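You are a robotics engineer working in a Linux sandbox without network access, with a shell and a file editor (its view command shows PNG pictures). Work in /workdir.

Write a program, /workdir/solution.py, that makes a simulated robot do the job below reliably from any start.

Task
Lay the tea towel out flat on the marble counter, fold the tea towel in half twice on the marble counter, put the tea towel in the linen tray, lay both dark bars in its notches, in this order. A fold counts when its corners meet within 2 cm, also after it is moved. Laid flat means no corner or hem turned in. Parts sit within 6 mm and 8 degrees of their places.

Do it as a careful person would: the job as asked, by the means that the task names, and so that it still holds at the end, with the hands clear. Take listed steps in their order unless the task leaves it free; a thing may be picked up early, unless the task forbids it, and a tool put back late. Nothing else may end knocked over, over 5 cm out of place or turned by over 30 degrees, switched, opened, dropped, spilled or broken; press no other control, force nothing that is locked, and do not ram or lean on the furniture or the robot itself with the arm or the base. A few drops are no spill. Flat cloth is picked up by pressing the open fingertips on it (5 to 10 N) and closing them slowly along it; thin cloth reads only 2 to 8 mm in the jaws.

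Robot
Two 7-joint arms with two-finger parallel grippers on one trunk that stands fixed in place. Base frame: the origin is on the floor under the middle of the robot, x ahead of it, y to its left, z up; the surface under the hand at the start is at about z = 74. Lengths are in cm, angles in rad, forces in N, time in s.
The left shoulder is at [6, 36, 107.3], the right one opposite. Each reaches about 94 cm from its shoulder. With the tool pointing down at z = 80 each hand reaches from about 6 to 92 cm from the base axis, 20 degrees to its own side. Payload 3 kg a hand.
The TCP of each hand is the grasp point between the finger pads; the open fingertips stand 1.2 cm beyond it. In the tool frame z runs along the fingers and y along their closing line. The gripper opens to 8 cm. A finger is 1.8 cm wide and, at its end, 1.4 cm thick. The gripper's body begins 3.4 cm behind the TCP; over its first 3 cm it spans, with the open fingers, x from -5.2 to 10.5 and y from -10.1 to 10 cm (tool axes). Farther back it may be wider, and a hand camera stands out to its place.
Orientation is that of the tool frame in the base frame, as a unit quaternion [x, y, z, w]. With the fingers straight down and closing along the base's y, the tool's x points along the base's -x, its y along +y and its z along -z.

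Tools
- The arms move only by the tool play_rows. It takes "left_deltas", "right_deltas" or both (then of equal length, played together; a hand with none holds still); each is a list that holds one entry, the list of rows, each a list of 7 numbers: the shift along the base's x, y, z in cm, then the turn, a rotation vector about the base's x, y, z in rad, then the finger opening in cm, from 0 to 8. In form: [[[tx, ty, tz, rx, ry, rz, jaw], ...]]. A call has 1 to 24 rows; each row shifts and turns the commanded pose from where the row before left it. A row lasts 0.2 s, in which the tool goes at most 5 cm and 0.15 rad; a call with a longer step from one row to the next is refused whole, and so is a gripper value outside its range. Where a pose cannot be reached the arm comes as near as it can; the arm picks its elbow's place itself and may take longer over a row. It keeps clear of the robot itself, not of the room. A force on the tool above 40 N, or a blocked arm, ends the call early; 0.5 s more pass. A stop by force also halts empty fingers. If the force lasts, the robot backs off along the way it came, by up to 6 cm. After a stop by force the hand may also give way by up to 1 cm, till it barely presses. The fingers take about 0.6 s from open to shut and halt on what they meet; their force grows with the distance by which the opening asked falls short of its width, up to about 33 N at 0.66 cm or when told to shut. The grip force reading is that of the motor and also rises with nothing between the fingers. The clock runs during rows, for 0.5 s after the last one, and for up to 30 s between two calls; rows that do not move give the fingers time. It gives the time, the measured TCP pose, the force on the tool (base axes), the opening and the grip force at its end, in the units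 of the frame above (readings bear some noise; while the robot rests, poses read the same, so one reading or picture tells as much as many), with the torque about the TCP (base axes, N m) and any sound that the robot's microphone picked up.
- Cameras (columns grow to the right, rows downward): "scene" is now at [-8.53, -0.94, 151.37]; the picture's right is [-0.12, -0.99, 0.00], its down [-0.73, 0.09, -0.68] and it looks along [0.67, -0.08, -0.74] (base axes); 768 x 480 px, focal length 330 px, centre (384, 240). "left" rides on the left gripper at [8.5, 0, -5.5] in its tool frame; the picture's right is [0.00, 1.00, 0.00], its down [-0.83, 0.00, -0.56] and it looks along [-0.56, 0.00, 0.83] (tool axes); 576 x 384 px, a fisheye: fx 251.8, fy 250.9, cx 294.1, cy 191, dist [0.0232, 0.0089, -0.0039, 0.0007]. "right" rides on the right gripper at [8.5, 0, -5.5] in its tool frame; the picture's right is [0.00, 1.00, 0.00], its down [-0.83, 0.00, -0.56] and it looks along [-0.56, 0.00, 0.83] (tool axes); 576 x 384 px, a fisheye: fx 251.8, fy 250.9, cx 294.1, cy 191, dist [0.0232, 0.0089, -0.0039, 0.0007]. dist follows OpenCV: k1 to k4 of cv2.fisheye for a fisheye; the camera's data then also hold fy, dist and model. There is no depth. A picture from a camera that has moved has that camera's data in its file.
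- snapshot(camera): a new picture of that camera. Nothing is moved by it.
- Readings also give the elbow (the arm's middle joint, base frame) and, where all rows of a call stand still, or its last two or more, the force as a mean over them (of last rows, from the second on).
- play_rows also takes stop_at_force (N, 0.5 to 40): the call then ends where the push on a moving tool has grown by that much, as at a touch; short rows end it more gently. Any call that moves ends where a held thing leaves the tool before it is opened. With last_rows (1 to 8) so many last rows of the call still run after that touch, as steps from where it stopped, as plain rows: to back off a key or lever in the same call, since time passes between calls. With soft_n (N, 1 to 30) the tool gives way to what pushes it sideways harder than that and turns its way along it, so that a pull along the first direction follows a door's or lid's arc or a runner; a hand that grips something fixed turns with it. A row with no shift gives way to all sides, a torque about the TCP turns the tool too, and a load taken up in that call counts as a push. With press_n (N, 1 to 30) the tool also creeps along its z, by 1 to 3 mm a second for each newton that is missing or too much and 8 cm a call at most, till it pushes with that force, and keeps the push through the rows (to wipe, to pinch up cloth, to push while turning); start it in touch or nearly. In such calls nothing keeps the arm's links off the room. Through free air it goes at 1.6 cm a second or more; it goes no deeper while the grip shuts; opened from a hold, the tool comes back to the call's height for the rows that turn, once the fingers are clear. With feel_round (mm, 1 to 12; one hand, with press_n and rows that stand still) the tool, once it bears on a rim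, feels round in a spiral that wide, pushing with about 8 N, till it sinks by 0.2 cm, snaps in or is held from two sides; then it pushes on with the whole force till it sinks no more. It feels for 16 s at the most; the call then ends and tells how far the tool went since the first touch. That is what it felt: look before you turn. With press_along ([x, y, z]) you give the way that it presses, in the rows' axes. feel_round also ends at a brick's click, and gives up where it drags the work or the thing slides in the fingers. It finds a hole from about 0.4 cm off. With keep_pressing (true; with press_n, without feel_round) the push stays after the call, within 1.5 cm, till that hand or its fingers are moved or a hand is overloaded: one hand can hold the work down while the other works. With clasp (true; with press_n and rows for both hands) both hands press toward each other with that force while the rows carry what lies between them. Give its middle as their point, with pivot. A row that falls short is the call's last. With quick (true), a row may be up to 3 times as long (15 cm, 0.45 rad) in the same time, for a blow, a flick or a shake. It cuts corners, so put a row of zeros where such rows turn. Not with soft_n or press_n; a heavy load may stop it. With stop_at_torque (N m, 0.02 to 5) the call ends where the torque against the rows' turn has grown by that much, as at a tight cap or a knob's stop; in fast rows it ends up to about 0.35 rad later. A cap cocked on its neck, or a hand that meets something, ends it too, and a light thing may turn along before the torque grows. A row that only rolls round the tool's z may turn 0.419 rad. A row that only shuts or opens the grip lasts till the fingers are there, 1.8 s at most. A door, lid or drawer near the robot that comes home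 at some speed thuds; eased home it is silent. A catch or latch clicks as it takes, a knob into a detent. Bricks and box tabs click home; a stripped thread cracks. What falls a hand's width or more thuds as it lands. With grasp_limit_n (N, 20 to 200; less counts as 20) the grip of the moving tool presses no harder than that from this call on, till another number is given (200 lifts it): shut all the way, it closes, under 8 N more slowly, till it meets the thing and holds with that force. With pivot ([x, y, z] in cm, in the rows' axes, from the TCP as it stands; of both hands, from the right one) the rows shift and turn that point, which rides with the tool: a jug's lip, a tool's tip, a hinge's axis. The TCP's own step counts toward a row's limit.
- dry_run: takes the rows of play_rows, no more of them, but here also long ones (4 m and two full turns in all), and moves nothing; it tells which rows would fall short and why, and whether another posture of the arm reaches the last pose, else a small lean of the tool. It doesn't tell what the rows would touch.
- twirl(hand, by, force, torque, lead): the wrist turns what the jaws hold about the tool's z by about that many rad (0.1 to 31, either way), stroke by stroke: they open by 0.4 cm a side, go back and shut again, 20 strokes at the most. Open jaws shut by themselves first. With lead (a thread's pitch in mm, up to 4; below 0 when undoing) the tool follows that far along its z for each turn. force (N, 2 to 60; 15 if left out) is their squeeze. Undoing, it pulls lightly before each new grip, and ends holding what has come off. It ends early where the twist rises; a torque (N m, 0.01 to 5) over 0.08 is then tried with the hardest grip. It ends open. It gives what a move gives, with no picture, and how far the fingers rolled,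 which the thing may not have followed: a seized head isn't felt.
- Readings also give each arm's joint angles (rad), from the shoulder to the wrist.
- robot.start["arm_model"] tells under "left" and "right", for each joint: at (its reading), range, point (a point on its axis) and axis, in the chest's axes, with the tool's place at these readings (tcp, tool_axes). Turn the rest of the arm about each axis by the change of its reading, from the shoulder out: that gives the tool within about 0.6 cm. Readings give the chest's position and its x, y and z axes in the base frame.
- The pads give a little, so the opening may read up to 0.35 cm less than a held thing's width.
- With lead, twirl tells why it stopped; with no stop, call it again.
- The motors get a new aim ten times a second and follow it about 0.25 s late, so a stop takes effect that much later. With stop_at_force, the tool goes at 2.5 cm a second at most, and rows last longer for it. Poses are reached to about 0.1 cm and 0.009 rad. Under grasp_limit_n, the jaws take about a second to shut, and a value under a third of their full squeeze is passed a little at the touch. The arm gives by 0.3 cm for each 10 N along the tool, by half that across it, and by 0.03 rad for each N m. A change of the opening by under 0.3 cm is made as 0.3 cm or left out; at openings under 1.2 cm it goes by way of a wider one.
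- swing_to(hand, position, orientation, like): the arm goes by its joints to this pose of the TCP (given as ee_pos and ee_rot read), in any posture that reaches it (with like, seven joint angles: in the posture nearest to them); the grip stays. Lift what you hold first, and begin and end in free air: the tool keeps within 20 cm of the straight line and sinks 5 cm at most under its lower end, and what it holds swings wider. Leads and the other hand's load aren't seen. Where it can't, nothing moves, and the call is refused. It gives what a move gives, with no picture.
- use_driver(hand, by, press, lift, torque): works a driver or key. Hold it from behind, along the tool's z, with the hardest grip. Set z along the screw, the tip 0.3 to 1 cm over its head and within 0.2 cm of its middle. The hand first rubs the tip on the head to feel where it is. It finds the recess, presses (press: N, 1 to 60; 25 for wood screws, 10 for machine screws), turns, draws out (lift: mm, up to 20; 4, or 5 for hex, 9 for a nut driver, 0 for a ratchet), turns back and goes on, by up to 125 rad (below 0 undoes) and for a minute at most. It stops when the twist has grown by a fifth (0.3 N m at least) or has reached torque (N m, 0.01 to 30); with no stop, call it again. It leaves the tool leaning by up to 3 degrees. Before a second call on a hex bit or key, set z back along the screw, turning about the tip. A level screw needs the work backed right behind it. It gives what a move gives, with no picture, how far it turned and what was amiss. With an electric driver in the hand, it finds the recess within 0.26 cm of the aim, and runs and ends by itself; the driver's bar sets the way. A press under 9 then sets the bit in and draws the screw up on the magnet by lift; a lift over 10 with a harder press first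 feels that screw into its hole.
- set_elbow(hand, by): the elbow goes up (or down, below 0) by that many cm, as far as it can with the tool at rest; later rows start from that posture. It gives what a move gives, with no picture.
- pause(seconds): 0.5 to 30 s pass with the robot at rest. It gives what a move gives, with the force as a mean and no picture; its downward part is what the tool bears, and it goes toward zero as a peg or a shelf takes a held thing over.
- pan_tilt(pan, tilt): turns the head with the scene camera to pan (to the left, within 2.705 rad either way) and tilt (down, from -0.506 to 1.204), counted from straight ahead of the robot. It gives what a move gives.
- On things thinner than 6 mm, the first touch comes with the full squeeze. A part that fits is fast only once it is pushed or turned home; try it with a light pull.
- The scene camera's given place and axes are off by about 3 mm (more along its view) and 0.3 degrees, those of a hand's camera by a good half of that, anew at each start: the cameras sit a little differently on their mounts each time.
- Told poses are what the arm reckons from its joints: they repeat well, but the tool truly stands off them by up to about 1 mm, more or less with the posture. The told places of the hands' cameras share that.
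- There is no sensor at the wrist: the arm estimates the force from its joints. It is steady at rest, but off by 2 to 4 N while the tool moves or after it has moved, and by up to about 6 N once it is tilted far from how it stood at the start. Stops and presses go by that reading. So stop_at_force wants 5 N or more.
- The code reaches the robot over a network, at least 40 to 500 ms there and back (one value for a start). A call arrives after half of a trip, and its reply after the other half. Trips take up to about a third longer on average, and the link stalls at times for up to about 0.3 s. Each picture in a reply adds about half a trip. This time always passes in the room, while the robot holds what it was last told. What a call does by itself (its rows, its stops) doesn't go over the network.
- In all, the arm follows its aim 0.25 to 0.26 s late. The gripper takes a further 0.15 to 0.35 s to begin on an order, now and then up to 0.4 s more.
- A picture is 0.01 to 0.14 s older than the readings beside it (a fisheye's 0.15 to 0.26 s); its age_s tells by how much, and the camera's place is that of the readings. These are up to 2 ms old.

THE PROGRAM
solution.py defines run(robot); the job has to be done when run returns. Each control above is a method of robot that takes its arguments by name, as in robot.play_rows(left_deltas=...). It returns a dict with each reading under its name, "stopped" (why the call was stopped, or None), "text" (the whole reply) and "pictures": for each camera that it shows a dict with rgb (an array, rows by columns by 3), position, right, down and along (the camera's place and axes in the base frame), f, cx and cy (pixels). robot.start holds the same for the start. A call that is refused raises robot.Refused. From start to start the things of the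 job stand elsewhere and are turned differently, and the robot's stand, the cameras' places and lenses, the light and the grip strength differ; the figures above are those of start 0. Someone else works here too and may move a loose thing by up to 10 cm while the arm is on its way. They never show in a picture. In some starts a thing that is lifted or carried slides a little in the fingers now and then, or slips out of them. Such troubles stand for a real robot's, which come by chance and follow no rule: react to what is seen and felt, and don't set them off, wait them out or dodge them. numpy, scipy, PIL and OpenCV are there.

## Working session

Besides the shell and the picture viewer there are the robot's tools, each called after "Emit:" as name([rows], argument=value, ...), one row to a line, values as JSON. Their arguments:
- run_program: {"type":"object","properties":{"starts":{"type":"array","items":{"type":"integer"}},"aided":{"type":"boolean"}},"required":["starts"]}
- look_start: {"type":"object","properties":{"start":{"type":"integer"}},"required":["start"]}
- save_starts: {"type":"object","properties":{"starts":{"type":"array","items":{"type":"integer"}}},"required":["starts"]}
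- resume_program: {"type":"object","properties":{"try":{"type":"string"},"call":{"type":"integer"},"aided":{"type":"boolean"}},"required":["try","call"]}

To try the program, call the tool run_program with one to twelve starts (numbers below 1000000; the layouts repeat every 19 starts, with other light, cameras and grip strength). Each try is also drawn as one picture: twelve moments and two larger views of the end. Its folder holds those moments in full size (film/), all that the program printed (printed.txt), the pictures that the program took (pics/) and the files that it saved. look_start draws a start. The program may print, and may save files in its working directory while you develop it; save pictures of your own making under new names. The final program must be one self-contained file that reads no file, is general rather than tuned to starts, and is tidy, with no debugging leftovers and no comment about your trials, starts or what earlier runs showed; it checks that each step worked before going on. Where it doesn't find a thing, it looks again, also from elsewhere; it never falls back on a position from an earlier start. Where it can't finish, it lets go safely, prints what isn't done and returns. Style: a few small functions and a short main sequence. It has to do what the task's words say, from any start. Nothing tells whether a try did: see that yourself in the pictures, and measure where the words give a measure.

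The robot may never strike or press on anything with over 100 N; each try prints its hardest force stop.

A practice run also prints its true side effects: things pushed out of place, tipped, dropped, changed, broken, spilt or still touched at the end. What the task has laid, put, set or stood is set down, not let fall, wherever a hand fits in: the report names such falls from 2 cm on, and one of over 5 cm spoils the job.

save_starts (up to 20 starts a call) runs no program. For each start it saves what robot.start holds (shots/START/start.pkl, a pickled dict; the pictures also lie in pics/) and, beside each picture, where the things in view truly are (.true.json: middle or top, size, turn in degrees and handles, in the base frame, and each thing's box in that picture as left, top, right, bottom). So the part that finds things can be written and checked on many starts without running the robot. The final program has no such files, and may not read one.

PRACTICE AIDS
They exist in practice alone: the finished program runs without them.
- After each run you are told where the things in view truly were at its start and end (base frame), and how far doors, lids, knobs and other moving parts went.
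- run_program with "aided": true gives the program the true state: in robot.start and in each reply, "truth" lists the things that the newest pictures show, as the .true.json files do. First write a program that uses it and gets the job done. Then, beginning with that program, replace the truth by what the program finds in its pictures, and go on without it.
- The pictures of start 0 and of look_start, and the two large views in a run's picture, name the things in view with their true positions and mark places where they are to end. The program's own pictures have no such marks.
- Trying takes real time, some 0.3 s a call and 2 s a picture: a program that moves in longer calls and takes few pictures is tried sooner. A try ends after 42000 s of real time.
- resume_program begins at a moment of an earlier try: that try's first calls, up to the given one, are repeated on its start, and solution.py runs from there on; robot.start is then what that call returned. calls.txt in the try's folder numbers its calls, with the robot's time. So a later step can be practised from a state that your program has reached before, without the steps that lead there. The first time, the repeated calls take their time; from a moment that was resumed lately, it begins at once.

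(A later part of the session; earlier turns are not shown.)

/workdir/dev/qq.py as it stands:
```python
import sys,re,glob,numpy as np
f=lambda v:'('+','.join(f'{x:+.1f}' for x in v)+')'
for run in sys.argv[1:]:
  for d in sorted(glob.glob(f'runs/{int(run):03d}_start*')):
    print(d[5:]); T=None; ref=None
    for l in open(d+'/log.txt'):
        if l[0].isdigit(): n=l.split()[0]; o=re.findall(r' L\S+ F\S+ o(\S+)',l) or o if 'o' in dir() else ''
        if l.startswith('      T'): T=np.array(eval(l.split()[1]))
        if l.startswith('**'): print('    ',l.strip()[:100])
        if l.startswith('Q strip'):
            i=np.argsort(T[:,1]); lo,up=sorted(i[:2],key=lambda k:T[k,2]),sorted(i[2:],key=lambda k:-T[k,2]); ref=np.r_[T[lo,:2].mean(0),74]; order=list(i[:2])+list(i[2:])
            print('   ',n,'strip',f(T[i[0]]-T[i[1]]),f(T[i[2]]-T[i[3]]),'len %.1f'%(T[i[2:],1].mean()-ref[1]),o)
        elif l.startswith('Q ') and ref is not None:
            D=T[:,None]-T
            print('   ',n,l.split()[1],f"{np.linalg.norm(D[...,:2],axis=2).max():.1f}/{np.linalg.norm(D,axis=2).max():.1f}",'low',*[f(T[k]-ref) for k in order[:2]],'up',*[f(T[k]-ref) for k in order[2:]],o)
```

```bash
cd /workdir; for d in runs/062_*; do mkdir -p keep/$(basename $d); cp -r $d/pics keep/$(basename $d)/; done; python dev/qq.py 62; python dev/story.py 62 90 180 184
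```

```text
062_start180
     ** Not done: stopped in row 3 (right hand): the held thing left the tool
062_start181
    67 strip (-0.2,-1.5,-0.2) (+0.2,-0.5,-0.4) len 45.0 ['0.23']
    70 v1 1.6/2.2 low (+0.0,-0.8,+0.1) (+0.3,+0.6,+0.2) up (-0.2,-0.1,+2.0) (-0.2,-1.0,+1.8) ['0.23']
    72 strip (-0.3,-1.3,-0.2) (+0.4,-0.3,-0.1) len 45.0 ['0.23']
    75 v2 0.7/1.3 low (-0.2,-0.5,+0.1) (-0.2,+0.2,+0.2) up (-0.5,-0.1,+1.3) (-0.5,-0.3,+1.0) ['0.23']
    77 strip (-0.1,-1.0,-0.2) (-0.5,+0.0,+0.2) len 44.7 ['0.23']
    80 v3 0.9/1.4 low (-0.1,-0.2,+0.1) (-0.0,+0.5,+0.2) up (-0.3,-0.3,+0.9) (-0.2,+0.3,+1.4) ['0.23']
    82 strip (+0.0,-0.9,-0.2) (+0.6,-0.1,-0.1) len 44.4 ['0.23']
    85 v0 0.9/1.4 low (+0.0,-0.6,+0.1) (+0.0,+0.0,+0.2) up (-0.4,-0.1,+1.3) (-0.3,-0.9,+1.1) ['0.23']
    89 end 0.9/1.4 low (+0.0,-0.6,+0.1) (+0.0,+0.0,+0.2) up (-0.4,-0.1,+1.3) (-0.3,-0.9,+1.0) ['1.52']
062_start182
    80 strip (+0.0,-0.5,-0.3) (+0.4,-0.3,-0.1) len 45.3 ['0.21']
    83 v2 0.6/1.2 low (-0.2,-0.0,+0.1) (-0.3,+0.4,+0.2) up (-0.2,+0.5,+1.2) (-0.2,+0.6,+1.0) ['0.21']
    85 strip (+0.1,-0.4,-0.2) (-0.6,+0.0,+0.1) len 44.8 ['0.21']
    88 v3 0.9/1.4 low (+0.1,-0.2,+0.1) (-0.0,+0.2,+0.2) up (-0.0,+0.4,+0.8) (-0.0,+0.7,+1.2) ['0.21']
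    90 strip (+0.1,-0.4,-0.2) (-0.5,+0.0,+0.2) len 44.6 ['0.21']
    93 v0 0.8/1.4 low (+0.1,-0.2,+0.1) (-0.0,+0.2,+0.2) up (-0.0,-0.2,+0.9) (-0.0,+0.6,+1.3) ['0.21']
    95 strip (+0.0,-0.4,-0.2) (-0.8,+0.0,+0.1) len 44.9 ['0.21']
    98 v1 0.9/1.4 low (+0.0,-0.2,+0.1) (-0.1,+0.2,+0.3) up (-0.2,-0.2,+0.9) (-0.3,+0.6,+1.2) ['0.21']
    102 end 0.9/1.5 low (+0.0,-0.2,+0.1) (-0.1,+0.2,+0.3) up (-0.2,-0.2,+0.9) (-0.3,+0.7,+1.2) ['1.5']
062_start183
     ** Spreading the towel again: stopped in row 3 (right hand): the held thing left the tool
    141 strip (+0.2,-0.7,-1.3) (+0.4,-0.4,+0.0) len 45.2 ['0.24']
    144 v3 1.3/1.4 low (-0.1,-0.2,+0.1) (-0.1,+0.0,+0.6) up (-0.5,+0.9,+1.0) (-0.2,-0.5,+0.8) ['0.24']
    146 strip (+0.0,-0.5,-1.3) (+0.3,-0.6,-0.1) len 45.0 ['0.24']
    149 v0 10.6/10.6 low (+0.0,-0.2,+0.1) (+0.0,+0.0,+0.7) up (+2.4,+9.3,+0.5) (-0.4,-0.8,+1.0) ['0.24']
    151 strip (+0.0,-0.5,-1.2) (+3.0,-8.5,+0.1) len 41.0 ['0.24']
    154 v1 9.5/9.6 low (-0.1,-0.2,+0.1) (+0.0,+0.0,+0.9) up (+2.1,+8.0,+0.5) (+0.0,-1.3,+1.1) ['0.24']
    156 strip (-0.1,-0.4,-1.2) (+3.0,-8.2,+0.1) len 41.2 ['0.24']
    159 v2 13.0/13.0 low (-0.2,+0.1,+0.1) (-0.2,+0.4,+0.9) up (+3.5,+11.8,+1.5) (-0.1,-0.7,+1.1) ['0.24']
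    163 end 13.1/13.1 low (-0.2,+0.1,+0.1) (-0.2,+0.4,+1.0) up (+3.5,+11.9,+1.4) (-0.1,-0.7,+1.1) ['1.46']
062_start184
     ** Not done: the towel is not laid flat
062_start185
    72 strip (+0.2,-0.6,+0.1) (+0.4,-1.0,+0.0) len 45.0 ['0.22']
    75 v1 1.9/1.9 low (-0.1,-0.5,+0.4) (-0.2,+0.1,+0.4) up (-0.3,+1.0,+1.3) (+0.2,-0.8,+1.0) ['0.22']
    77 strip (+0.1,-0.6,+0.1) (+0.5,-0.9,+0.0) len 45.2 ['0.22']
    80 v2 1.1/1.3 low (-0.0,-0.2,+0.4) (-0.1,+0.5,+0.4) up (-0.4,+0.9,+1.1) (+0.2,+0.0,+0.8) ['0.22']
    82 strip (+0.0,-0.6,+0.0) (+0.8,-0.1,+0.0) len 45.0 ['0.22']
    85 v3 1.2/1.4 low (+0.0,-0.4,+0.3) (-0.1,+0.3,+0.4) up (-0.5,+0.7,+1.0) (+0.2,-0.3,+0.7) ['0.22']
    87 strip (+0.0,-0.6,+0.0) (+0.8,-0.2,+0.0) len 44.9 ['0.22']
    90 v0 2.2/2.3 low (+0.0,-0.4,+0.3) (+0.0,+0.2,+0.4) up (-0.6,+1.2,+1.3) (+0.2,-0.9,+1.0) ['0.22']
    94 end 2.2/2.3 low (+0.0,-0.4,+0.3) (+0.0,+0.2,+0.4) up (-0.6,+1.2,+1.3) (+0.2,-0.9,+1.0) ['1.51']
062_start186
    69 strip (+0.2,-1.3,-0.7) (+0.4,-0.9,-0.1) len 45.2 ['0.2']
    72 v2 2.6/3.0 low (+0.1,-0.7,+0.1) (+0.1,+0.6,+0.8) up (-0.1,+2.0,+1.5) (-0.3,+0.2,+1.3) ['0.2']
    74 strip (+0.1,-1.2,-0.7) (+0.4,-0.9,-0.1) len 44.9 ['0.2']
    77 v3 2.5/2.6 low (+0.0,-0.6,+0.1) (+0.0,+0.6,+0.8) up (-0.1,+1.5,+1.2) (+0.6,-0.9,+0.8) ['0.2']
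    79 strip (+0.1,-1.1,-0.7) (-2.1,-0.7,+0.0) len 44.9 ['0.2']
    82 v0 2.4/2.4 low (+0.0,-0.7,+0.1) (+0.0,+0.4,+0.8) up (-0.5,+1.2,+1.1) (+0.6,-0.8,+0.6) ['0.2']
    84 strip (+0.0,-1.1,-0.7) (+0.4,-0.9,+0.0) len 45.1 ['0.2']
    87 v1 2.3/2.4 low (+0.1,-0.6,+0.1) (+0.0,+0.5,+0.8) up (-0.4,+1.2,+1.0) (+0.6,-0.8,+0.6) ['0.2']
    91 end 2.4/2.4 low (+0.0,-0.6,+0.1) (+0.0,+0.5,+0.8) up (-0.4,+1.4,+1.0) (+0.6,-0.8,+0.6) ['1.5']
062_start187
    67 strip (-0.1,-0.8,-0.2) (+0.5,-0.9,+0.0) len 45.4 ['0.27']
    70 v3 1.4/1.9 low (-0.1,-0.2,+0.1) (-0.1,+0.5,+0.3) up (+0.4,+1.1,+1.4) (-0.0,+0.7,+1.3) ['0.27']
    72 strip (-0.1,-0.7,-0.2) (+0.6,-0.6,+0.0) len 45.0 ['0.27']
    75 v0 1.0/1.4 low (-0.0,-0.4,+0.1) (-0.1,+0.3,+0.3) up (+0.2,+0.6,+1.1) (-0.0,-0.2,+1.0) ['0.2']
    77 strip (+0.0,-0.8,-0.2) (+0.8,-0.3,+0.0) len 45.0 ['0.2']
    80 v1 0.9/1.3 low (+0.0,-0.4,+0.1) (-0.1,+0.3,+0.3) up (+0.3,+0.4,+1.1) (+0.1,-0.4,+1.0) ['0.2']
    82 strip (+0.0,-0.8,-0.2) (+0.7,-0.4,+0.0) len 45.0 ['0.2']
    85 v2 0.8/1.1 low (-0.2,-0.1,+0.1) (-0.2,+0.5,+0.3) up (+0.1,+0.6,+0.9) (-0.1,+0.3,+0.8) ['0.2']
    89 end 0.8/1.1 low (-0.2,-0.1,+0.1) (-0.2,+0.5,+0.3) up (+0.1,+0.6,+0.9) (-0.1,+0.3,+0.8) ['1.46']
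062_start188
    85 strip (-0.2,-0.7,+0.0) (+0.4,-0.8,+0.0) len 45.5 ['0.23']
    88 v0 1.5/1.8 low (-0.1,-0.4,+0.1) (-0.2,+0.3,+0.3) up (-0.4,+1.1,+1.0) (-0.4,-0.1,+0.8) ['0.23']
    90 strip (+0.0,-0.7,-0.1) (+0.7,-0.7,+0.0) len 45.3 ['0.23']
    93 v1 1.3/1.6 low (-0.1,-0.3,+0.1) (-0.2,+0.3,+0.3) up (-0.3,+0.9,+1.0) (-0.4,+0.1,+0.8) ['0.23']
    95 strip (+0.0,-0.8,-0.1) (+0.7,-0.5,+0.0) len 45.2 ['0.23']
    98 v2 1.5/1.7 low (-0.1,-0.2,+0.2) (-0.1,+0.5,+0.3) up (-0.2,+1.3,+0.9) (-0.3,+0.7,+0.7) ['0.23']
    100 strip (-0.1,-0.8,-0.1) (+0.7,-0.3,-0.1) len 44.8 ['0.23']
    103 v3 1.4/1.7 low (-0.1,-0.3,+0.1) (-0.1,+0.4,+0.3) up (-0.2,+1.1,+1.0) (-0.4,+0.3,+0.7) ['0.23']
    107 end 1.4/1.7 low (-0.1,-0.3,+0.1) (-0.1,+0.4,+0.3) up (-0.2,+1.1,+1.0) (-0.4,+0.3,+0.8) ['1.51']
062_start189
    67 strip (+0.4,-1.2,-0.8) (+0.4,-0.9,+0.0) len 45.2 ['0.21']
    70 v1 1.6/1.8 low (+0.2,-0.6,+0.1) (+0.0,+0.4,+0.8) up (+0.1,+0.6,+1.4) (+0.6,-0.9,+1.0) ['0.24']
    72 strip (+0.3,-1.1,-0.8) (+0.4,-0.7,-0.1) len 45.1 ['0.21']
    75 v2 1.9/2.0 low (-0.0,-0.2,+0.1) (-0.2,+0.8,+0.9) up (+0.2,+1.3,+1.2) (+0.7,-0.5,+0.9) ['0.21']
    77 strip (+0.3,-1.1,-0.8) (+0.2,-1.2,+0.0) len 44.2 ['0.21']
    80 v3 3.1/3.1 low (+0.1,-0.6,+0.1) (-0.1,+0.4,+0.8) up (+0.2,+1.7,+1.2) (+1.0,-1.3,+0.9) ['0.21']
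    82 strip (+0.2,-1.0,-0.8) (+0.2,-1.7,+0.0) len 44.2 ['0.21']
    85 v0 2.9/2.9 low (+0.2,-0.6,+0.1) (+0.0,+0.4,+0.9) up (+0.2,+1.7,+1.2) (+0.8,-1.1,+0.9) ['0.21']
    89 end 2.8/2.8 low (+0.2,-0.6,+0.1) (+0.0,+0.4,+0.8) up (+0.2,+1.6,+1.2) (+0.9,-1.1,+0.8) ['1.54']
062_start190
    67 strip (-0.3,-1.5,-0.8) (+0.2,-0.6,-1.1) len 44.8 ['0.21']
    70 v2 1.2/1.8 low (+0.1,-0.8,+0.1) (+0.5,+0.1,+0.9) up (+0.2,-1.0,+1.9) (-0.0,-1.0,+0.5) ['0.21']
    72 strip (-0.4,-1.2,-1.0) (+0.4,-0.4,-1.0) len 44.9 ['0.21']
    75 v3 1.2/1.6 low (-0.2,-0.4,+0.1) (+0.1,+0.2,+0.8) up (-0.1,-0.8,+1.6) (-0.3,-0.9,+0.4) ['0.21']
    77 strip (-0.5,-0.9,-0.8) (+0.5,-0.4,-0.9) len 44.8 ['0.21']
    80 v0 1.7/1.8 low (-0.2,-0.5,+0.1) (+0.1,+0.2,+0.7) up (-0.5,-0.6,+1.5) (-0.5,-1.4,+0.2) ['0.21']
    82 strip (-0.4,-0.9,-0.9) (+0.6,-0.4,-0.8) len 45.0 ['0.21']
    85 v1 1.7/1.8 low (-0.2,-0.4,+0.1) (+0.1,+0.2,+0.7) up (-0.5,-0.8,+1.5) (-0.5,-1.4,+0.1) ['0.21']
    89 end 1.7/1.8 low (-0.2,-0.4,+0.1) (+0.1,+0.2,+0.7) up (-0.5,-0.8,+1.4) (-0.5,-1.4,+0.1) ['1.51']
062_start191
    80 strip (-0.1,-0.6,-0.1) (+1.4,-1.9,-0.2) len 44.5 ['0.22']
    83 v3 2.6/2.7 low (-0.2,-0.1,+0.1) (-0.2,+0.4,+0.3) up (+0.6,+2.4,+0.6) (-0.4,+0.7,+0.4) ['0.22']
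    85 strip (-0.1,-0.5,-0.2) (+1.9,-1.1,-0.2) len 44.4 ['0.22']
    88 v0 4.9/5.1 low (-0.1,-0.4,+0.1) (-0.1,+0.2,+0.3) up (+1.8,+4.2,+1.5) (-0.2,+0.0,+1.1) ['0.22']
    90 strip (+0.0,-0.6,-0.2) (+1.8,-1.2,-0.5) len 44.3 ['0.22']
    93 v1 1.8/1.9 low (+0.0,-0.3,+0.1) (+0.0,+0.2,+0.3) up (+0.1,+1.5,+0.6) (-0.1,-0.2,+0.4) ['0.22']
    95 strip (+0.0,-0.6,-0.2) (+1.7,-1.1,-0.2) len 44.5 ['0.22']
    98 v2 2.2/2.3 low (-0.1,-0.1,+0.1) (+0.0,+0.3,+0.3) up (+0.9,+1.9,+0.6) (-0.2,+0.8,+0.3) ['0.22']
    102 end 2.2/2.3 low (-0.1,-0.1,+0.1) (+0.0,+0.3,+0.3) up (+0.9,+1.9,+0.6) (-0.3,+0.8,+0.4) ['1.47']
s180 [241] DRAW DRAW !24: the force on the tool FLAP 35:Lc0(3,0.25) ~ 45tail:Rc2(1,0.99) △ DRAW 68:Lc3(2,0.3) ~ 78tail:Rc1(5,0.31) △ 92:Rc2(1,0.34) LAY U1.10@103(0.95) 108:Lc0(16,0.4)Rc2(16,0.72) !109: the held thing left t {stopped in row 3 (right hand): the held thing left the tool}
s184 [399] 19:Lc0(1,0.21) ~ 29tail:Rc2(3,0.87) △ 43:Rc1(2,0.24) LAY U5.31@55(0.92) SMOOTH U2.84@68(0.91) 75:Lc0(1,0.24)Rc1(2,0.24) LAY U2.21@87(0.94) SMOOTH U1.73@100(0.9) 107:Lc0(2,0.24)Rc1(2,0.24) LAY U2.03@119(0.96) DRAW 131:Lc0(2,0.24) ~ 141tail:Rc2(1,0.33) △ 155:Rc1(2,0.24) LAY U2.28@167(0.97) SMOOTH {towel is not laid flat}
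```

```bash
cd /workdir; wc -l src/*; cat src/p0_head.py src/p3_move.py; cat dev/h2.py
```

```text
   56 src/p0_head.py
  280 src/p1_see.py
  143 src/p2_things.py
  191 src/p3_move.py
  321 src/p4_towel.py
  176 src/p5_fold.py
  112 src/p6_bars.py
 1279 total
"""Spread a tea towel, fold it twice, put it in the linen tray and lay two bars across it.

Lengths are in cm and angles in degrees, in the robot's base frame.
"""
from collections import namedtuple
from contextlib import suppress
from itertools import product, takewhile

import cv2
import numpy as np
from scipy import ndimage
from scipy.optimize import least_squares, minimize
from scipy.spatial.transform import Rotation

TOP = 74.0                      # height of the counter
TOUCH = 75.4                    # TCP height with the fingertips on cloth
LONG, SHORT = 45.0, 35.0        # the towel's sides
STRIPE = 1.765                  # width of its stripes
PUSH = 10                       # N with which the fingertips bear on cloth
CLEAR = 0.10                    # the worst misfit of a corner that lies open
INSET = 1.7                     # a corner is pinched this far along its hem
SPAN = 41.2                     # between the hands when they hold a long hem taut
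OVERHANG = 3.5                  # of the folded towel's end, to take it by its faces
TRAY = (28.0, 22.8)             # outer size of the tray
RIM, END_WALL = 78.6, 77.3      # heights of its notched walls and of its end walls
NOTCH, NOTCH_FLOOR = 6.0, 77.3  # how far the notches lie from its middle, and their height
BAR = (24.4, 1.6)               # length and thickness of a bar
GRIP_HEIGHT = 1.5               # of the TCP over a held bar's underside
TRIES, ROUNDS = 8, 14           # fresh starts with the towel, and rounds of looking and acting in a step
PATIENCE = 3000                 # seconds after which the towel is given up
NEAREST = 38.0                  # the hands rise freely only this far from the trunk
CRAMPED = 40.0                  # and pinch well only this far from their shoulders
HANDS = ("left", "right")
SHOULDER = {"left": np.array([6, 36, 107.3]), "right": np.array([6, -36, 107.3])}
MID_YAW = {"left": -65, "right": 35}    # the middle of each wrist's turning range
DOWN = Rotation.from_quat([0, 1, 0, 0])


class Trouble(Exception):
    """A step did not work out."""


def unit(v):
    return np.asarray(v, float) / np.linalg.norm(v)


def way(angle):
    return np.array([np.cos(np.radians(angle)), np.sin(np.radians(angle))])


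def heading(v):
    return np.degrees(np.arctan2(v[1], v[0]))


def left_of(v):
    return np.array([-v[1], v[0]])


# ---------------------------------------------------------------- moving

def pose(at, z, yaw, lean=0.0, pitch=0.0):
    """A hand's pose: it faces the heading yaw; its fingers point down, but to the right by lean and ahead by pitch."""
    return np.array([at[0], at[1], z, yaw, lean, pitch], float)


def raised(spot, z):
    return pose(spot, z, *spot[3:])


def reach(hand, at):
    return np.linalg.norm(at[:2] - SHOULDER[hand][:2])


def wrist_turn(hand, yaw):
    """The heading as it lies within the hand's turning range."""
    return (yaw - MID_YAW[hand] + 180) % 360 - 180 + MID_YAW[hand]


Edge = namedtuple("Edge", "at along inward dip", defaults=[0.0])


def over(hand, edge, z):
    """The pose over a point of an edge, with the jaws across it and tilted down outside it by its dip."""
    return pose(edge.at, z, wrist_turn(hand, heading(edge.along)), -edge.dip * left_of(edge.along) @ edge.inward)


def orientation(hand, spot):
    """The tool's orientation for a pose, tipped outward where the arm is too short for it and inward where cramped."""
    out, angles = spot[:3] - SHOULDER[hand], np.arange(-40, 80) * 0.015
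    turn = Rotation.from_euler("xyz", [-spot[4], -spot[5], spot[3]], degrees=True) * DOWN
    tips = Rotation.from_rotvec(np.outer(angles, unit([out[1], -out[0], 0]))) * turn
    fingers = tips.apply([0, 0, 1])
    wrist = out - 20.7 * fingers
    along = (wrist * fingers).sum(1)
    stretch = np.hypot(along, np.linalg.norm(wrist - along[:, None] * fingers, axis=1) - 8.8)
    strain = np.abs(stretch - np.clip(stretch, np.clip(spot[2] - 58, 19, 27), 70))
    return tips[int(np.argmin(strain + 0.5 * np.abs(angles)))]


class Arms:
    """Both arms and the cameras."""

    def __init__(self, robot):
        self.robot, self.state = robot, dict(robot.start)
        self.jaw = {hand: self.opening(hand) * (self.opening(hand) > 2) for hand in HANDS}
        self.white = {}

    def at(self, hand):
        return np.array(self.state[hand + "_ee_pos"], float)

    def turn(self, hand):
        return Rotation.from_quat(self.state[hand + "_ee_rot"])

    def here(self, hand, z=None):
        """The upright pose nearest to the hand's, at height z if that is given."""
        q = (self.turn(hand) * DOWN.inv()).as_quat()
        yaw = wrist_turn(hand, np.degrees(2 * np.arctan2(q[2], q[3])))
        return pose(self.at(hand), z or self.at(hand)[2], yaw)

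    def aloft(self, hand, z):
        """The upright pose over the hand, at height z or more."""
        x, y, height, yaw = self.here(hand)[:4]
        return pose((max(x, NEAREST), y), max(z, height), yaw)

    def opening(self, hand):
        return min(self.state[hand + "_opening"], 8.0)

    def holds(self, hand):
        return self.jaw[hand] == 0 and self.opening(hand) > 0.08

    def play(self, rows, **options):
        """Play rows for one or both hands and tell whether they were cut short."""
        deltas = {hand + "_deltas": [np.asarray(r, float).tolist()] for hand, r in rows.items()}
        try:
            self.state.update(self.robot.play_rows(**deltas, **options))
        except self.robot.Refused as refusal:
            raise Trouble(f"a move was refused: {refusal}") from refusal
        return bool(self.state["stopped"])

    def leg(self, hand, start, turn, end, count):
        """The rows that take a hand from a pose, held at the given turn, to another."""
        extra = (turn * orientation(hand, start).inv()).as_rotvec()
        turns = Rotation.concatenate([Rotation.from_rotvec(extra * (1 - s)) * orientation(hand, start + (end - start) * s)
                                      for s in np.linspace(0, 1, count + 1)])
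        shift = np.tile((end - start)[:3] / count, (count, 1))
        return np.c_[shift, (turns[1:] * turns[:-1].inv()).as_rotvec(), np.full(count, self.jaw[hand])]

    def rows(self, paths, step):
        """The rows that take the hands through their lists of poses together."""
        rows, starts = {hand: [] for hand in paths}, {hand: (self.here(hand), self.turn(hand)) for hand in paths}
        for ends in zip(*paths.values()):
            count, excess = 1, 2
            while excess > 1 and count < 200:
                legs = {hand: self.leg(hand, *starts[hand], end, count) for hand, end in zip(paths, ends)}
                excess = max(np.linalg.norm(leg[:, :6].reshape(-1, 2, 3) / [[step], [0.145]], axis=2).max()
                             for leg in legs.values())
                count = int(np.ceil(count * excess))
            for hand, end in zip(paths, ends):
                rows[hand] += list(legs[hand])
                starts[hand] = end, orientation(hand, end)
        return rows

    def move(self, step=4.8, **paths):
        """Move the hands through their lists of poses, by at most step in a row."""
        rows = self.rows(paths, step)
        for first in range(0, max(map(len, rows.values()), default=0), 24):
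            if self.play({hand: r[first:first + 24] for hand, r in rows.items()}):
                raise Trouble(self.state["stopped"].split(";")[0])
        for hand, path in paths.items():
            if np.linalg.norm(self.at(hand) - path[-1][:3]) > 1.5:
                raise Trouble(f"the {hand} hand did not get where it was sent")

    def feel(self, force, **paths):
        """Move slowly and tell whether a push of that force ended the move."""
        return self.play(self.rows(paths, 0.5), stop_at_force=force)

    def shift(self, **ways):
        """Shift the hands as they are turned."""
        count = 1 + int(max(map(np.linalg.norm, ways.values())) / 2.5)
        self.play({hand: [[*np.divide(by, count), 0, 0, 0, self.jaw[hand]]] * count for hand, by in ways.items()})

    def grip(self, width, *hands):
        self.jaw.update(dict.fromkeys(hands, width))
        self.shift(**dict.fromkeys(hands, (0, 0, 0)))

    def press(self, force, **steps):
        """Bear down on what lies under the fingertips, then go on through rows while pressing.

        The push is lighter near the shoulder, where the arm is stiff and a sliding fingertip judders.
        """
        if min(reach(hand, self.at(hand)) for hand in steps) < CRAMPED - 3:
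            force = min(force, 6)
        steps = {hand: [[0] * 6 + [self.jaw[hand]]] * 4 + rows for hand, rows in steps.items()}
        for first in range(0, max(map(len, steps.values())), 24):
            self.play({hand: rows[first:first + 24] for hand, rows in steps.items()}, press_n=force)

    def touch_down(self, **spots):
        """Bring the hands to just over their poses, or to whatever the fingertips meet first."""
        self.move(**{hand: [raised(spot, max(self.at(hand)[2] - 4, 80.5)), raised(spot, 80.5)] for hand, spot in spots.items()})
        self.feel(10, **{hand: [raised(spot, spot[2] + 0.8)] for hand, spot in spots.items()})

    def pinch(self, width, **edges):
        """Press the open fingertips on the cloth and close them along it, farther in if they catch nothing.

        One finger sweeps an edge inward against the other. Where an edge has no inward, both close alike.
        """
        widths, step = np.linspace(width, 1.4, round((width - 1.4) / 0.6) + 1, retstep=True)
        for beyond, dip in ((2, 0), (1.3, 2), (-0.3, 0)):
            self.jaw.update(dict.fromkeys(edges, width))
            self.touch_down(**{hand: over(hand, Edge(at + (width / 2 - beyond) * inward, along, inward, max(dip, least)), TOUCH)
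                               for hand, (at, along, inward, least) in edges.items()})
            self.press(PUSH, **{hand: [[*edge.inward * -step / 2, 0, 0, 0, 0, w] for w in widths[1:]]
                                for hand, edge in edges.items()})
            self.grip(0, *edges)
            edges = {hand: edge for hand, edge in edges.items() if not self.holds(hand)}
            if not edges:
                return
        raise Trouble("the pinch caught no cloth")

    def rise(self, *hands, z=88):
        self.move(**{hand: [self.here(hand, max(81.5, self.at(hand)[2])), self.aloft(hand, z)] for hand in hands})

    def release(self, width, *hands):
        self.grip(width, *hands)
        self.rise(*hands)

    def stroke(self, force, width, **paths):
        """Press the fingertips on something at the first of some poses and slide it through the others."""
        self.jaw.update(dict.fromkeys(paths, width))
        self.move(**{hand: [raised(path[0], 88)] for hand, path in paths.items()})
        self.touch_down(**{hand: path[0] for hand, path in paths.items()})
        self.press(force, **self.rows({hand: [raised(spot, self.at(hand)[2]) for spot in path[1:]]
                                       for hand, path in paths.items()}, 0.6))
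        self.rise(*paths)

    def attempts(self, count):
        """Count attempts for as long as there is time for them."""
        return takewhile(lambda _: self.state["t"] < PATIENCE, range(count))

    def rest(self, seconds):
        self.state.update(self.robot.pause(seconds=seconds))

    def look(self, camera):
        pic = self.robot.snapshot(camera=camera)["pictures"][camera]
        if camera not in self.white:
            self.white[camera] = marble_white(pic["rgb"])
        return balanced(pic, self.white[camera])
TRIES, ROUNDS = 1, 7
V = [[(0,19,6),(25,17,10),(60,15,13),(110,15,13),(140,17,10),(160,19,6),(172,19.8,4.3),(180,20,3.8)],
     [(0,19.5,5),(25,18,8),(60,17,10),(110,17,10),(140,18,8),(160,19.3,5.5),(180,20,3.8)],
     [(0,17,10),(30,12,15.5),(70,10,17),(110,12,15),(140,15.5,12),(160,18,8),(172,19.3,5),(180,20,3.8)],
     [(0,17,10),(30,12,15.5),(70,13,15),(110,16,12),(140,17.5,9.5),(160,19,6),(180,20,3.8)]]
def first(arms, site, sheet):
    edges = {}
    for hand, side in zip(HANDS, (1, -1)):
        at, behind = sheet.at([side * (LONG / 2 - 2.5)] * 2, [0, 4])
        edges[hand] = Edge(at, -side * left_of(unit(behind - at)), np.zeros(2))
    arms.jaw.update(left=4.8, right=4.8)
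    arms.move(**{hand: [over(hand, edge, 92)] for hand, edge in edges.items()})
    arms.pinch(4.8, **edges)
    left, right = arms.at("left"), arms.at("right")
    hands = lambda *points: abreast(site.lane, np.linalg.norm(left - right), *points)
    arms.move(step=3, **hands(((left[0] + right[0]) / 2, 94, 0)))
    lay_doubled(arms, site, SHORT / 2, SHORT / 2, hands)
    left, right = arms.at("left")[:2], arms.at("right")[:2]
    arms.release(6, "right")
    return left, right
def trial(robot):
    arms = Arms(robot)
    site = survey(arms)
    try:
        left, right = first(arms, site, spread(arms, site))
        O, r = (left + right) / 2, np.linalg.norm(left - right) / 2
        arms.move(right=[parked(site, "right")])
        arms.look("scene"); log("Q strip", R(left), R(right))
        at = lambda a, rad, h: pose(O + rad * r / 20 * way(90 + a), TOP + h, a - 90, np.interp(a, (0, 30, 100, 170), (10, 0, 0, -25)))
        back = lambda a, rad, h: pose(O + rad * r / 20 * way(270 - a), TOP + h, 90 - a, -np.interp(a, (0, 30, 100, 170), (10, 0, 0, -25)))
        for k in range(4):
            v = (START + k) % 4
            if k:
                arms.move(step=2.5, left=[back(*p) for p in V[0]])
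                log("Q strip")
            arms.move(step=2.5, left=[at(*p) for p in V[v]])
            arms.look("left"); log("Q v%d" % v)
        arms.release(6, "left")
        view(arms, site, "left", (site.front + 12, site.lane - 11), 99, TOP + 0.5); log("Q end")
    except Trouble as trouble: print("Not done:", trouble)
```

```bash
cd /workdir; cat src/p4_towel.py
```

```text
# ---------------------------------------------------------------- finding the way about

Site = namedtuple("Site", "front left back lane")


def first_sight(arms):
    for tilt in (0.85, 0.7, 1.0, 0.85):
        counter = find_counter(arms.look("scene"))
        if counter:
            return counter
        arms.robot.pan_tilt(pan=0, tilt=tilt)
    raise Trouble("the marble counter does not show")


def look_with_both(arms, x, y, z):
    arms.move(left=[pose((x, y + 22), z, 0)], right=[pose((x, y - 22), z, 0)])
    arms.rest(0.5)
    return [arms.look(hand) for hand in HANDS]


def survey(arms):
    """The marble's edges, how far back it is free, and the y of the middle of the towel's place."""
    rough = first_sight(arms)
    fronts = [seen.front for seen in map(find_counter, look_with_both(arms, rough.front + 11, rough.left - 50, 107))
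              if seen and abs(seen.front - rough.front - 1.5) < 2.5]
    counter = Counter(max(fronts, default=rough.front + 1.5) + 0.25, rough.left)
    card = find_card(look_with_both(arms, counter.front + 23, counter.left - 46, 116), counter)
    lane = np.clip(counter.left - 34, 8, 21)
    back = min([counter.front + 45] + [x for x, y in card if y > lane - 24])
    return Site(*counter, max(back, counter.front + 30), lane)


def parked(site, hand):
    return pose((site.front + 10, site.lane + {"left": 26, "right": -44}[hand]), 104, 0)


def see_cloth(arms, site, hand, z=TOP + 0.1):
    cloth = Cloth(arms.look(hand), site, z)
    if cloth.mask.sum() < 60 * cloth.res ** 2:
        raise Trouble("the towel does not show")
    return cloth


def view(arms, site, hand, at, height, z=TOP + 0.1):
    """The towel at the level z, as one hand's camera sees it from over a place."""
    arms.jaw[hand] = 1.5
    arms.move(**{hand: [pose((max(at[0], NEAREST), at[1]), height, 0)]})
    return see_cloth(arms, site, hand, z)


def overview(arms, site):
    """The towel as seen from over its place, or else from over the tray."""
    arms.move(right=[parked(site, "right")])
    with suppress(Trouble):
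        cloth = view(arms, site, "left", (site.front + 12, site.lane + 2), 107)
        if cloth.points(cloth.mask)[:, 1].mean() > site.lane - 28:
            return cloth
    arms.move(left=[parked(site, "left")])
    return view(arms, site, "right", (site.front + 12, site.lane - 44), 107)


def abreast(y, span, *points):
    """Paths for both hands, facing each other, through points (x, z) or (x, z, tilt of the fingers toward the robot)."""
    return {hand: [pose((x, y + side * span / 2), z, -90 * side, side * sum(tilt)) for x, z, *tilt in points]
            for hand, side in zip(HANDS, (1, -1))}


def put_down(arms, site):
    """Lower what cloth the hands hold on to the counter, and take them clear."""
    apart = arms.at("left") - arms.at("right")
    if np.linalg.norm(apart) < 22:
        arms.grip(4, "left")
        arms.shift(left=[*14 * unit(apart[:2]), 3])
    laden = {hand: arms.aloft(hand, 88) for hand in HANDS
             if arms.holds(hand) and (arms.at(hand)[2] > 82 or arms.at(hand)[0] < site.front)}
    idle = [hand for hand in HANDS if hand not in laden]
    if idle:
        with suppress(Trouble):
            arms.release(4, *idle)
            arms.move(**{hand: [parked(site, hand)] for hand in idle})
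    if laden:
        shift = site.lane - np.mean([start[1] for start in laden.values()])
        with suppress(Trouble):
            arms.move(step=3, **{hand: [start] + [pose((site.front + 14, start[1] + shift), z, start[3]) for z in (start[2], 81)]
                                 for hand, start in laden.items()})
        with suppress(Trouble):
            arms.release(4, *laden)


# ---------------------------------------------------------------- spreading the towel

def long_edge(corner):
    """The point of the long hem that is pinched to hold a corner."""
    across = left_of(corner.long)
    return Edge(corner.at + INSET * corner.long, corner.long, across * np.sign(across @ corner.short))


def handed(corner, hand):
    """The corner with that hem taken as its long one which the hand would hold at the front of the flat towel."""
    if (left_of(corner.long) @ corner.short > 0) == (hand == "left"):
        return corner
    return corner._replace(long=corner.short, short=corner.long)


def can_pinch(site, hand, corner):
    spot = over(hand, long_edge(handed(corner, hand)), TOUCH)
    return (reach(hand, spot) < 80 and abs(spot[3] - MID_YAW[hand]) < 155
            and site.front - 1.5 < spot[0] < site.back - 9)


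def draw_in(arms, site, hand, corner):
    """Slide a corner inward if it lies too near the shoulder, or so near the counter's edge that a finger would miss the top."""
    edge = long_edge(corner)
    lack = site.front + 0.3 - (edge.at - 2 * edge.inward)[0]
    slide = (lack + 1.5) * way(0) * (lack > 0)
    while reach(hand, edge.at + slide) < CRAMPED:
        slide += 2 * way(-50 * np.sign(SHOULDER[hand][1]))
    if slide.any():
        x, y = corner.at + 5 * unit(corner.long + corner.short)
        at = np.array([max(x, site.front + 2), y])
        arms.stroke(PUSH, 0, **{hand: (pose(at, TOUCH, 0), pose(at + slide, TOUCH, 0))})
    return corner._replace(at=corner.at + slide)


def pinch_corners(arms, site, **corners):
    """Hover over the corners and pinch them if they lie open in a close picture; tell whether they did."""
    corners = {hand: draw_in(arms, site, hand, handed(corner, hand)) for hand, corner in corners.items()}
    arms.jaw.update(dict.fromkeys(corners, 6))
    arms.move(**{hand: [over(hand, long_edge(corner), z) for z in (max(arms.at(hand)[2] - 8, 88), 87)]
                 for hand, corner in corners.items()})
    edges = {}
    for hand, corner in corners.items():
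        again = [handed(c, hand) for c in find_corners(Cloth(arms.look(hand), site), CLEAR)]
        again = [c for c in again if np.linalg.norm(c.at - corner.at) < 4 and c.long @ corner.long > 0.7]
        if not again:
            return False
        edges[hand] = long_edge(again[0])
    arms.pinch(4.8, **edges)
    return True


def pinch_tip(arms, hand, cloth, outward):
    """Pinch the part of the towel that stands out farthest in a direction."""
    along = way(MID_YAW[hand] + (heading(outward) - MID_YAW[hand]) % 180 - 90)
    edge = Edge(tip_of(cloth, outward)[0], along, -outward)
    arms.move(**{hand: [over(hand, edge, max(arms.at(hand)[2] - 8, 92))]})
    arms.pinch(5.4, **{hand: edge})


def pinch_flap(arms, site, cloth):
    """Pinch one of the narrowest tips of the towel's outline with the left hand."""
    tips = [(outward, *tip_of(cloth, outward)) for outward in map(way, range(0, 360, 15))]
    tips = [(area * np.random.uniform(1, 1.5), outward) for outward, (x, y), area in tips
            if site.front + 1 - 2 * outward[0] < x < site.back - 9 and site.lane - 24 < y < site.left - 3]
    if not tips:
        return fetch_towel(arms, site, cloth)
    pinch_tip(arms, "left", cloth, min(tips, key=lambda tip: tip[0])[1])


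def fetch_towel(arms, site, cloth):
    """Pinch a towel that has strayed from its place anywhere, to bring it back."""
    points = cloth.points(~cloth.grown(~cloth.mask, 3) & (cloth.x > site.front + 1))
    if not len(points):
        raise Trouble("the towel is out of reach")
    at = points[np.argmin(np.linalg.norm(points - points.mean(0) - np.random.normal(0, 2, 2), axis=1))]
    hand = "left" if at[1] > site.lane - 20 else "right"
    arms.move(**{other: [pose((max(at[0], NEAREST), at[1]), 100, 0) if other == hand else parked(site, other)] for other in HANDS})
    arms.pinch(6, **{hand: Edge(at, way(0), np.zeros(2))})
    arms.rise(hand, z=122)
    raise Trouble("the towel has to come back to its place")


def trail(arms, site, path):
    """Hang the towel from the left hand and draw it along the counter, so that its lowest corner trails behind.

    The path holds points (y, z), with y counted from where it ends. The towel hangs free at the second one.
    """
    x, end = site.front + 13, min(site.left - 4, site.lane + 28)
    spots = [pose((x, end + y), z, -90) for y, z in path]
    arms.move(left=[pose((x, arms.at("left")[1]), 104, arms.here("left")[3]), *spots[:2]], right=[parked(site, "right")] * 3)
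    arms.rest(1)
    arms.move(step=3, left=spots[2:])


def pinch_tail(arms, site):
    """Trail the towel, lower down if it hangs short, and pinch its end with the right hand."""
    for path in (((-39, 138), (-54, 136), (-50, 132), (-21, 122), (0, 101)),
                 ((-25, 118), (-40, 114), (-37, 107), (-18, 94), (0, 80))):
        trail(arms, site, path)
        head = arms.at("left")[1]
        cloth = view(arms, site, "right", (site.front + 11, head - 42), 102)
        if head - tip_of(cloth, way(-90))[0][1] > 22:
            return pinch_tip(arms, "right", cloth, way(-90))
    raise Trouble("the towel does not trail")


def lay_diagonal(arms, site):
    """Stretch the towel, held by opposite corners, and lay it as a triangle whose free corners point at the robot."""
    y, span = min(site.lane + 29, site.left - 5) - 25, np.clip(np.linalg.norm(arms.at("left") - arms.at("right")), 27.5, 46)
    near, far = max(site.front - 3, NEAREST - 2), min(site.front + 30, site.back - 7)
    arms.rise("right", z=82)
    arms.move(**abreast(y, span, (site.front + 10, 108), (near, 106)))
    arms.feel(8, **abreast(y, 51, (near, 106)))
    span = arms.at("left")[1] - arms.at("right")[1] - 2
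    arms.move(step=2.5, **abreast(y, span, (near, 100), (near + 7, 96), (far, 84)))
    arms.release(4, "right")


def pinch_mate(arms, site):
    """Pinch the triangle's free corner that shares a long hem with the one in the left hand, if it lies on top."""
    held = arms.at("left")[:2]
    cloth = view(arms, site, "right", (site.front + 9, held[1] - 36), 101)
    for corner in (handed(c, "right") for c in find_corners(cloth, CLEAR)):
        hem = held - corner.at
        if (SHORT + 0.5 < np.linalg.norm(hem) < LONG + 1 and hem[0] > 7 and unit(hem) @ corner.long > 0.8
                and can_pinch(site, "right", corner) and lies_on_top(cloth, corner)):
            return pinch_corners(arms, site, right=corner)
    return False


def lay_flat(arms, site):
    """Hang the towel by its long hem and lay it down toward the robot."""
    arms.rise(*HANDS, z=84)
    arms.move(**abreast(site.lane, 35, (site.front + 14, 115)))
    arms.feel(10, **abreast(site.lane, SPAN, (site.front + 14, 115)))
    span = arms.at("left")[1] - arms.at("right")[1]
    if span < 38:
        raise Trouble("the hands hold no long hem")
    x = np.clip(site.back + 2.5, site.front + 37.5, site.front + 42)
    arms.move(step=3, **abreast(site.lane, span, (x, 113, -10), (x, 110.5, -10)))
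    arms.rest(1.5)
    arms.move(step=3.5, **abreast(site.lane, span, (x - 8, 105.5, -10), (x - 33.5, 79.8),
                                  (min(x - 33.5, front_line(site) + 4), 79.8)))
    arms.release(5, *HANDS)


def front_line(site):
    """The x at which the spread towel's near hem belongs: behind the counter's edge if there is room for that."""
    return np.clip(site.back - SHORT - 0.5, site.front - 2.5, site.front + 1.5)


def slide_sheet(arms, site, points, x):
    """Press on the spread towel at two points and slide them till they lie abreast at x."""
    goals = np.c_[[x, x], site.lane + np.array([0.5, -0.5]) * np.linalg.norm(points[0] - points[1])]
    arms.stroke(PUSH, 8, **{hand: (pose(at, TOUCH, 0), pose(goal, TOUCH, 0)) for hand, at, goal in zip(HANDS, points, goals)})


def smooth(arms, site, sheet):
    """Slide the towel till its near hem hangs over the counter's edge and falls open, and draw it back."""
    slide_sheet(arms, site, sheet.at([14, -14], [-8.5] * 2), site.front + 2)
    depth = min(30, site.back - 5 - front_line(site))
    slide_sheet(arms, site, np.array([(site.front - 7 + depth, site.lane + y) for y in (14, -14)]), front_line(site) + depth)


def square_up(arms, site, sheet):
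    """Slide the spread towel on to its place."""
    depth = 9 if sheet_corners(sheet)[:2, 0].mean() > front_line(site) + 2 else min(28, site.back - 6 - front_line(site))
    slide_sheet(arms, site, sheet.at([14, -14], [depth - SHORT / 2] * 2), front_line(site) + depth + 0.5)


def spread_by_hem(arms, site, cloth, sheet):
    """Lay a nearly flat towel down anew by its two near corners, if they lie open."""
    corners = find_corners(cloth, CLEAR + 0.03)
    hem = {hand: c for hand, at in zip(HANDS, sheet_corners(sheet)) for c in corners
           if np.linalg.norm(c.at - at) < 2 and can_pinch(site, hand, c)}
    if len(hem) < 2 or not pinch_corners(arms, site, **hem):
        return False
    lay_flat(arms, site)
    return True


def spread_by_corner(arms, site, cloth):
    """From one corner, get the one opposite, then the other end of its long hem, and lay the towel down.

    Where a corner does not show, the towel is left stretched out, which brings others to light.
    """
    corners = [c for c in find_corners(cloth, CLEAR + 0.02) if can_pinch(site, "left", c) and c.at[1] > site.lane - 20]
    corners.sort(key=lambda c: c.misfit + 0.02 * (handed(c, "left") is not c) + 0.002 * (c.at[0] - c.at[1]))
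    arms.move(right=[arms.aloft("right", 95), parked(site, "right")])
    by_corner = any(pinch_corners(arms, site, left=corner) for corner in corners[:3])
    if not by_corner:
        pinch_flap(arms, site, overview(arms, site))
    pinch_tail(arms, site)
    lay_diagonal(arms, site)
    if by_corner and pinch_mate(arms, site):
        lay_flat(arms, site)
    else:
        arms.release(4, "left")


def in_place(site, sheet):
    near = sheet_corners(sheet)[:2]
    behind = near[:, 0] - front_line(site)
    return -1.8 < behind.min() and behind.max() < 7 and np.ptp(behind) < 5 and abs(near[:, 1].mean() - site.lane) < 6


def spread(arms, site):
    """Lay the towel out flat, and give how it lies."""
    remedies = 0
    for done in arms.attempts(ROUNDS):
        cloth, sheet = overview(arms, site), None
        with suppress(Trouble):
            sheet = fit_sheet(cloth, site)
        try:
            if not sheet or sheet.misfit > 0.11 or remedies > 3:
                remedies = 0
                spread_by_corner(arms, site, cloth)
            elif unevenness(sheet) > 1 + min(0.08 * done, 0.5):
                remedies += 1
                if remedies % 2 or not spread_by_hem(arms, site, cloth, sheet):
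                    smooth(arms, site, sheet)
            elif not in_place(site, sheet):
                square_up(arms, site, sheet)
            else:
                return sheet
        except Trouble as trouble:
            print("Spreading the towel again:", trouble)
            put_down(arms, site)
    raise Trouble("the towel is not laid flat")
```

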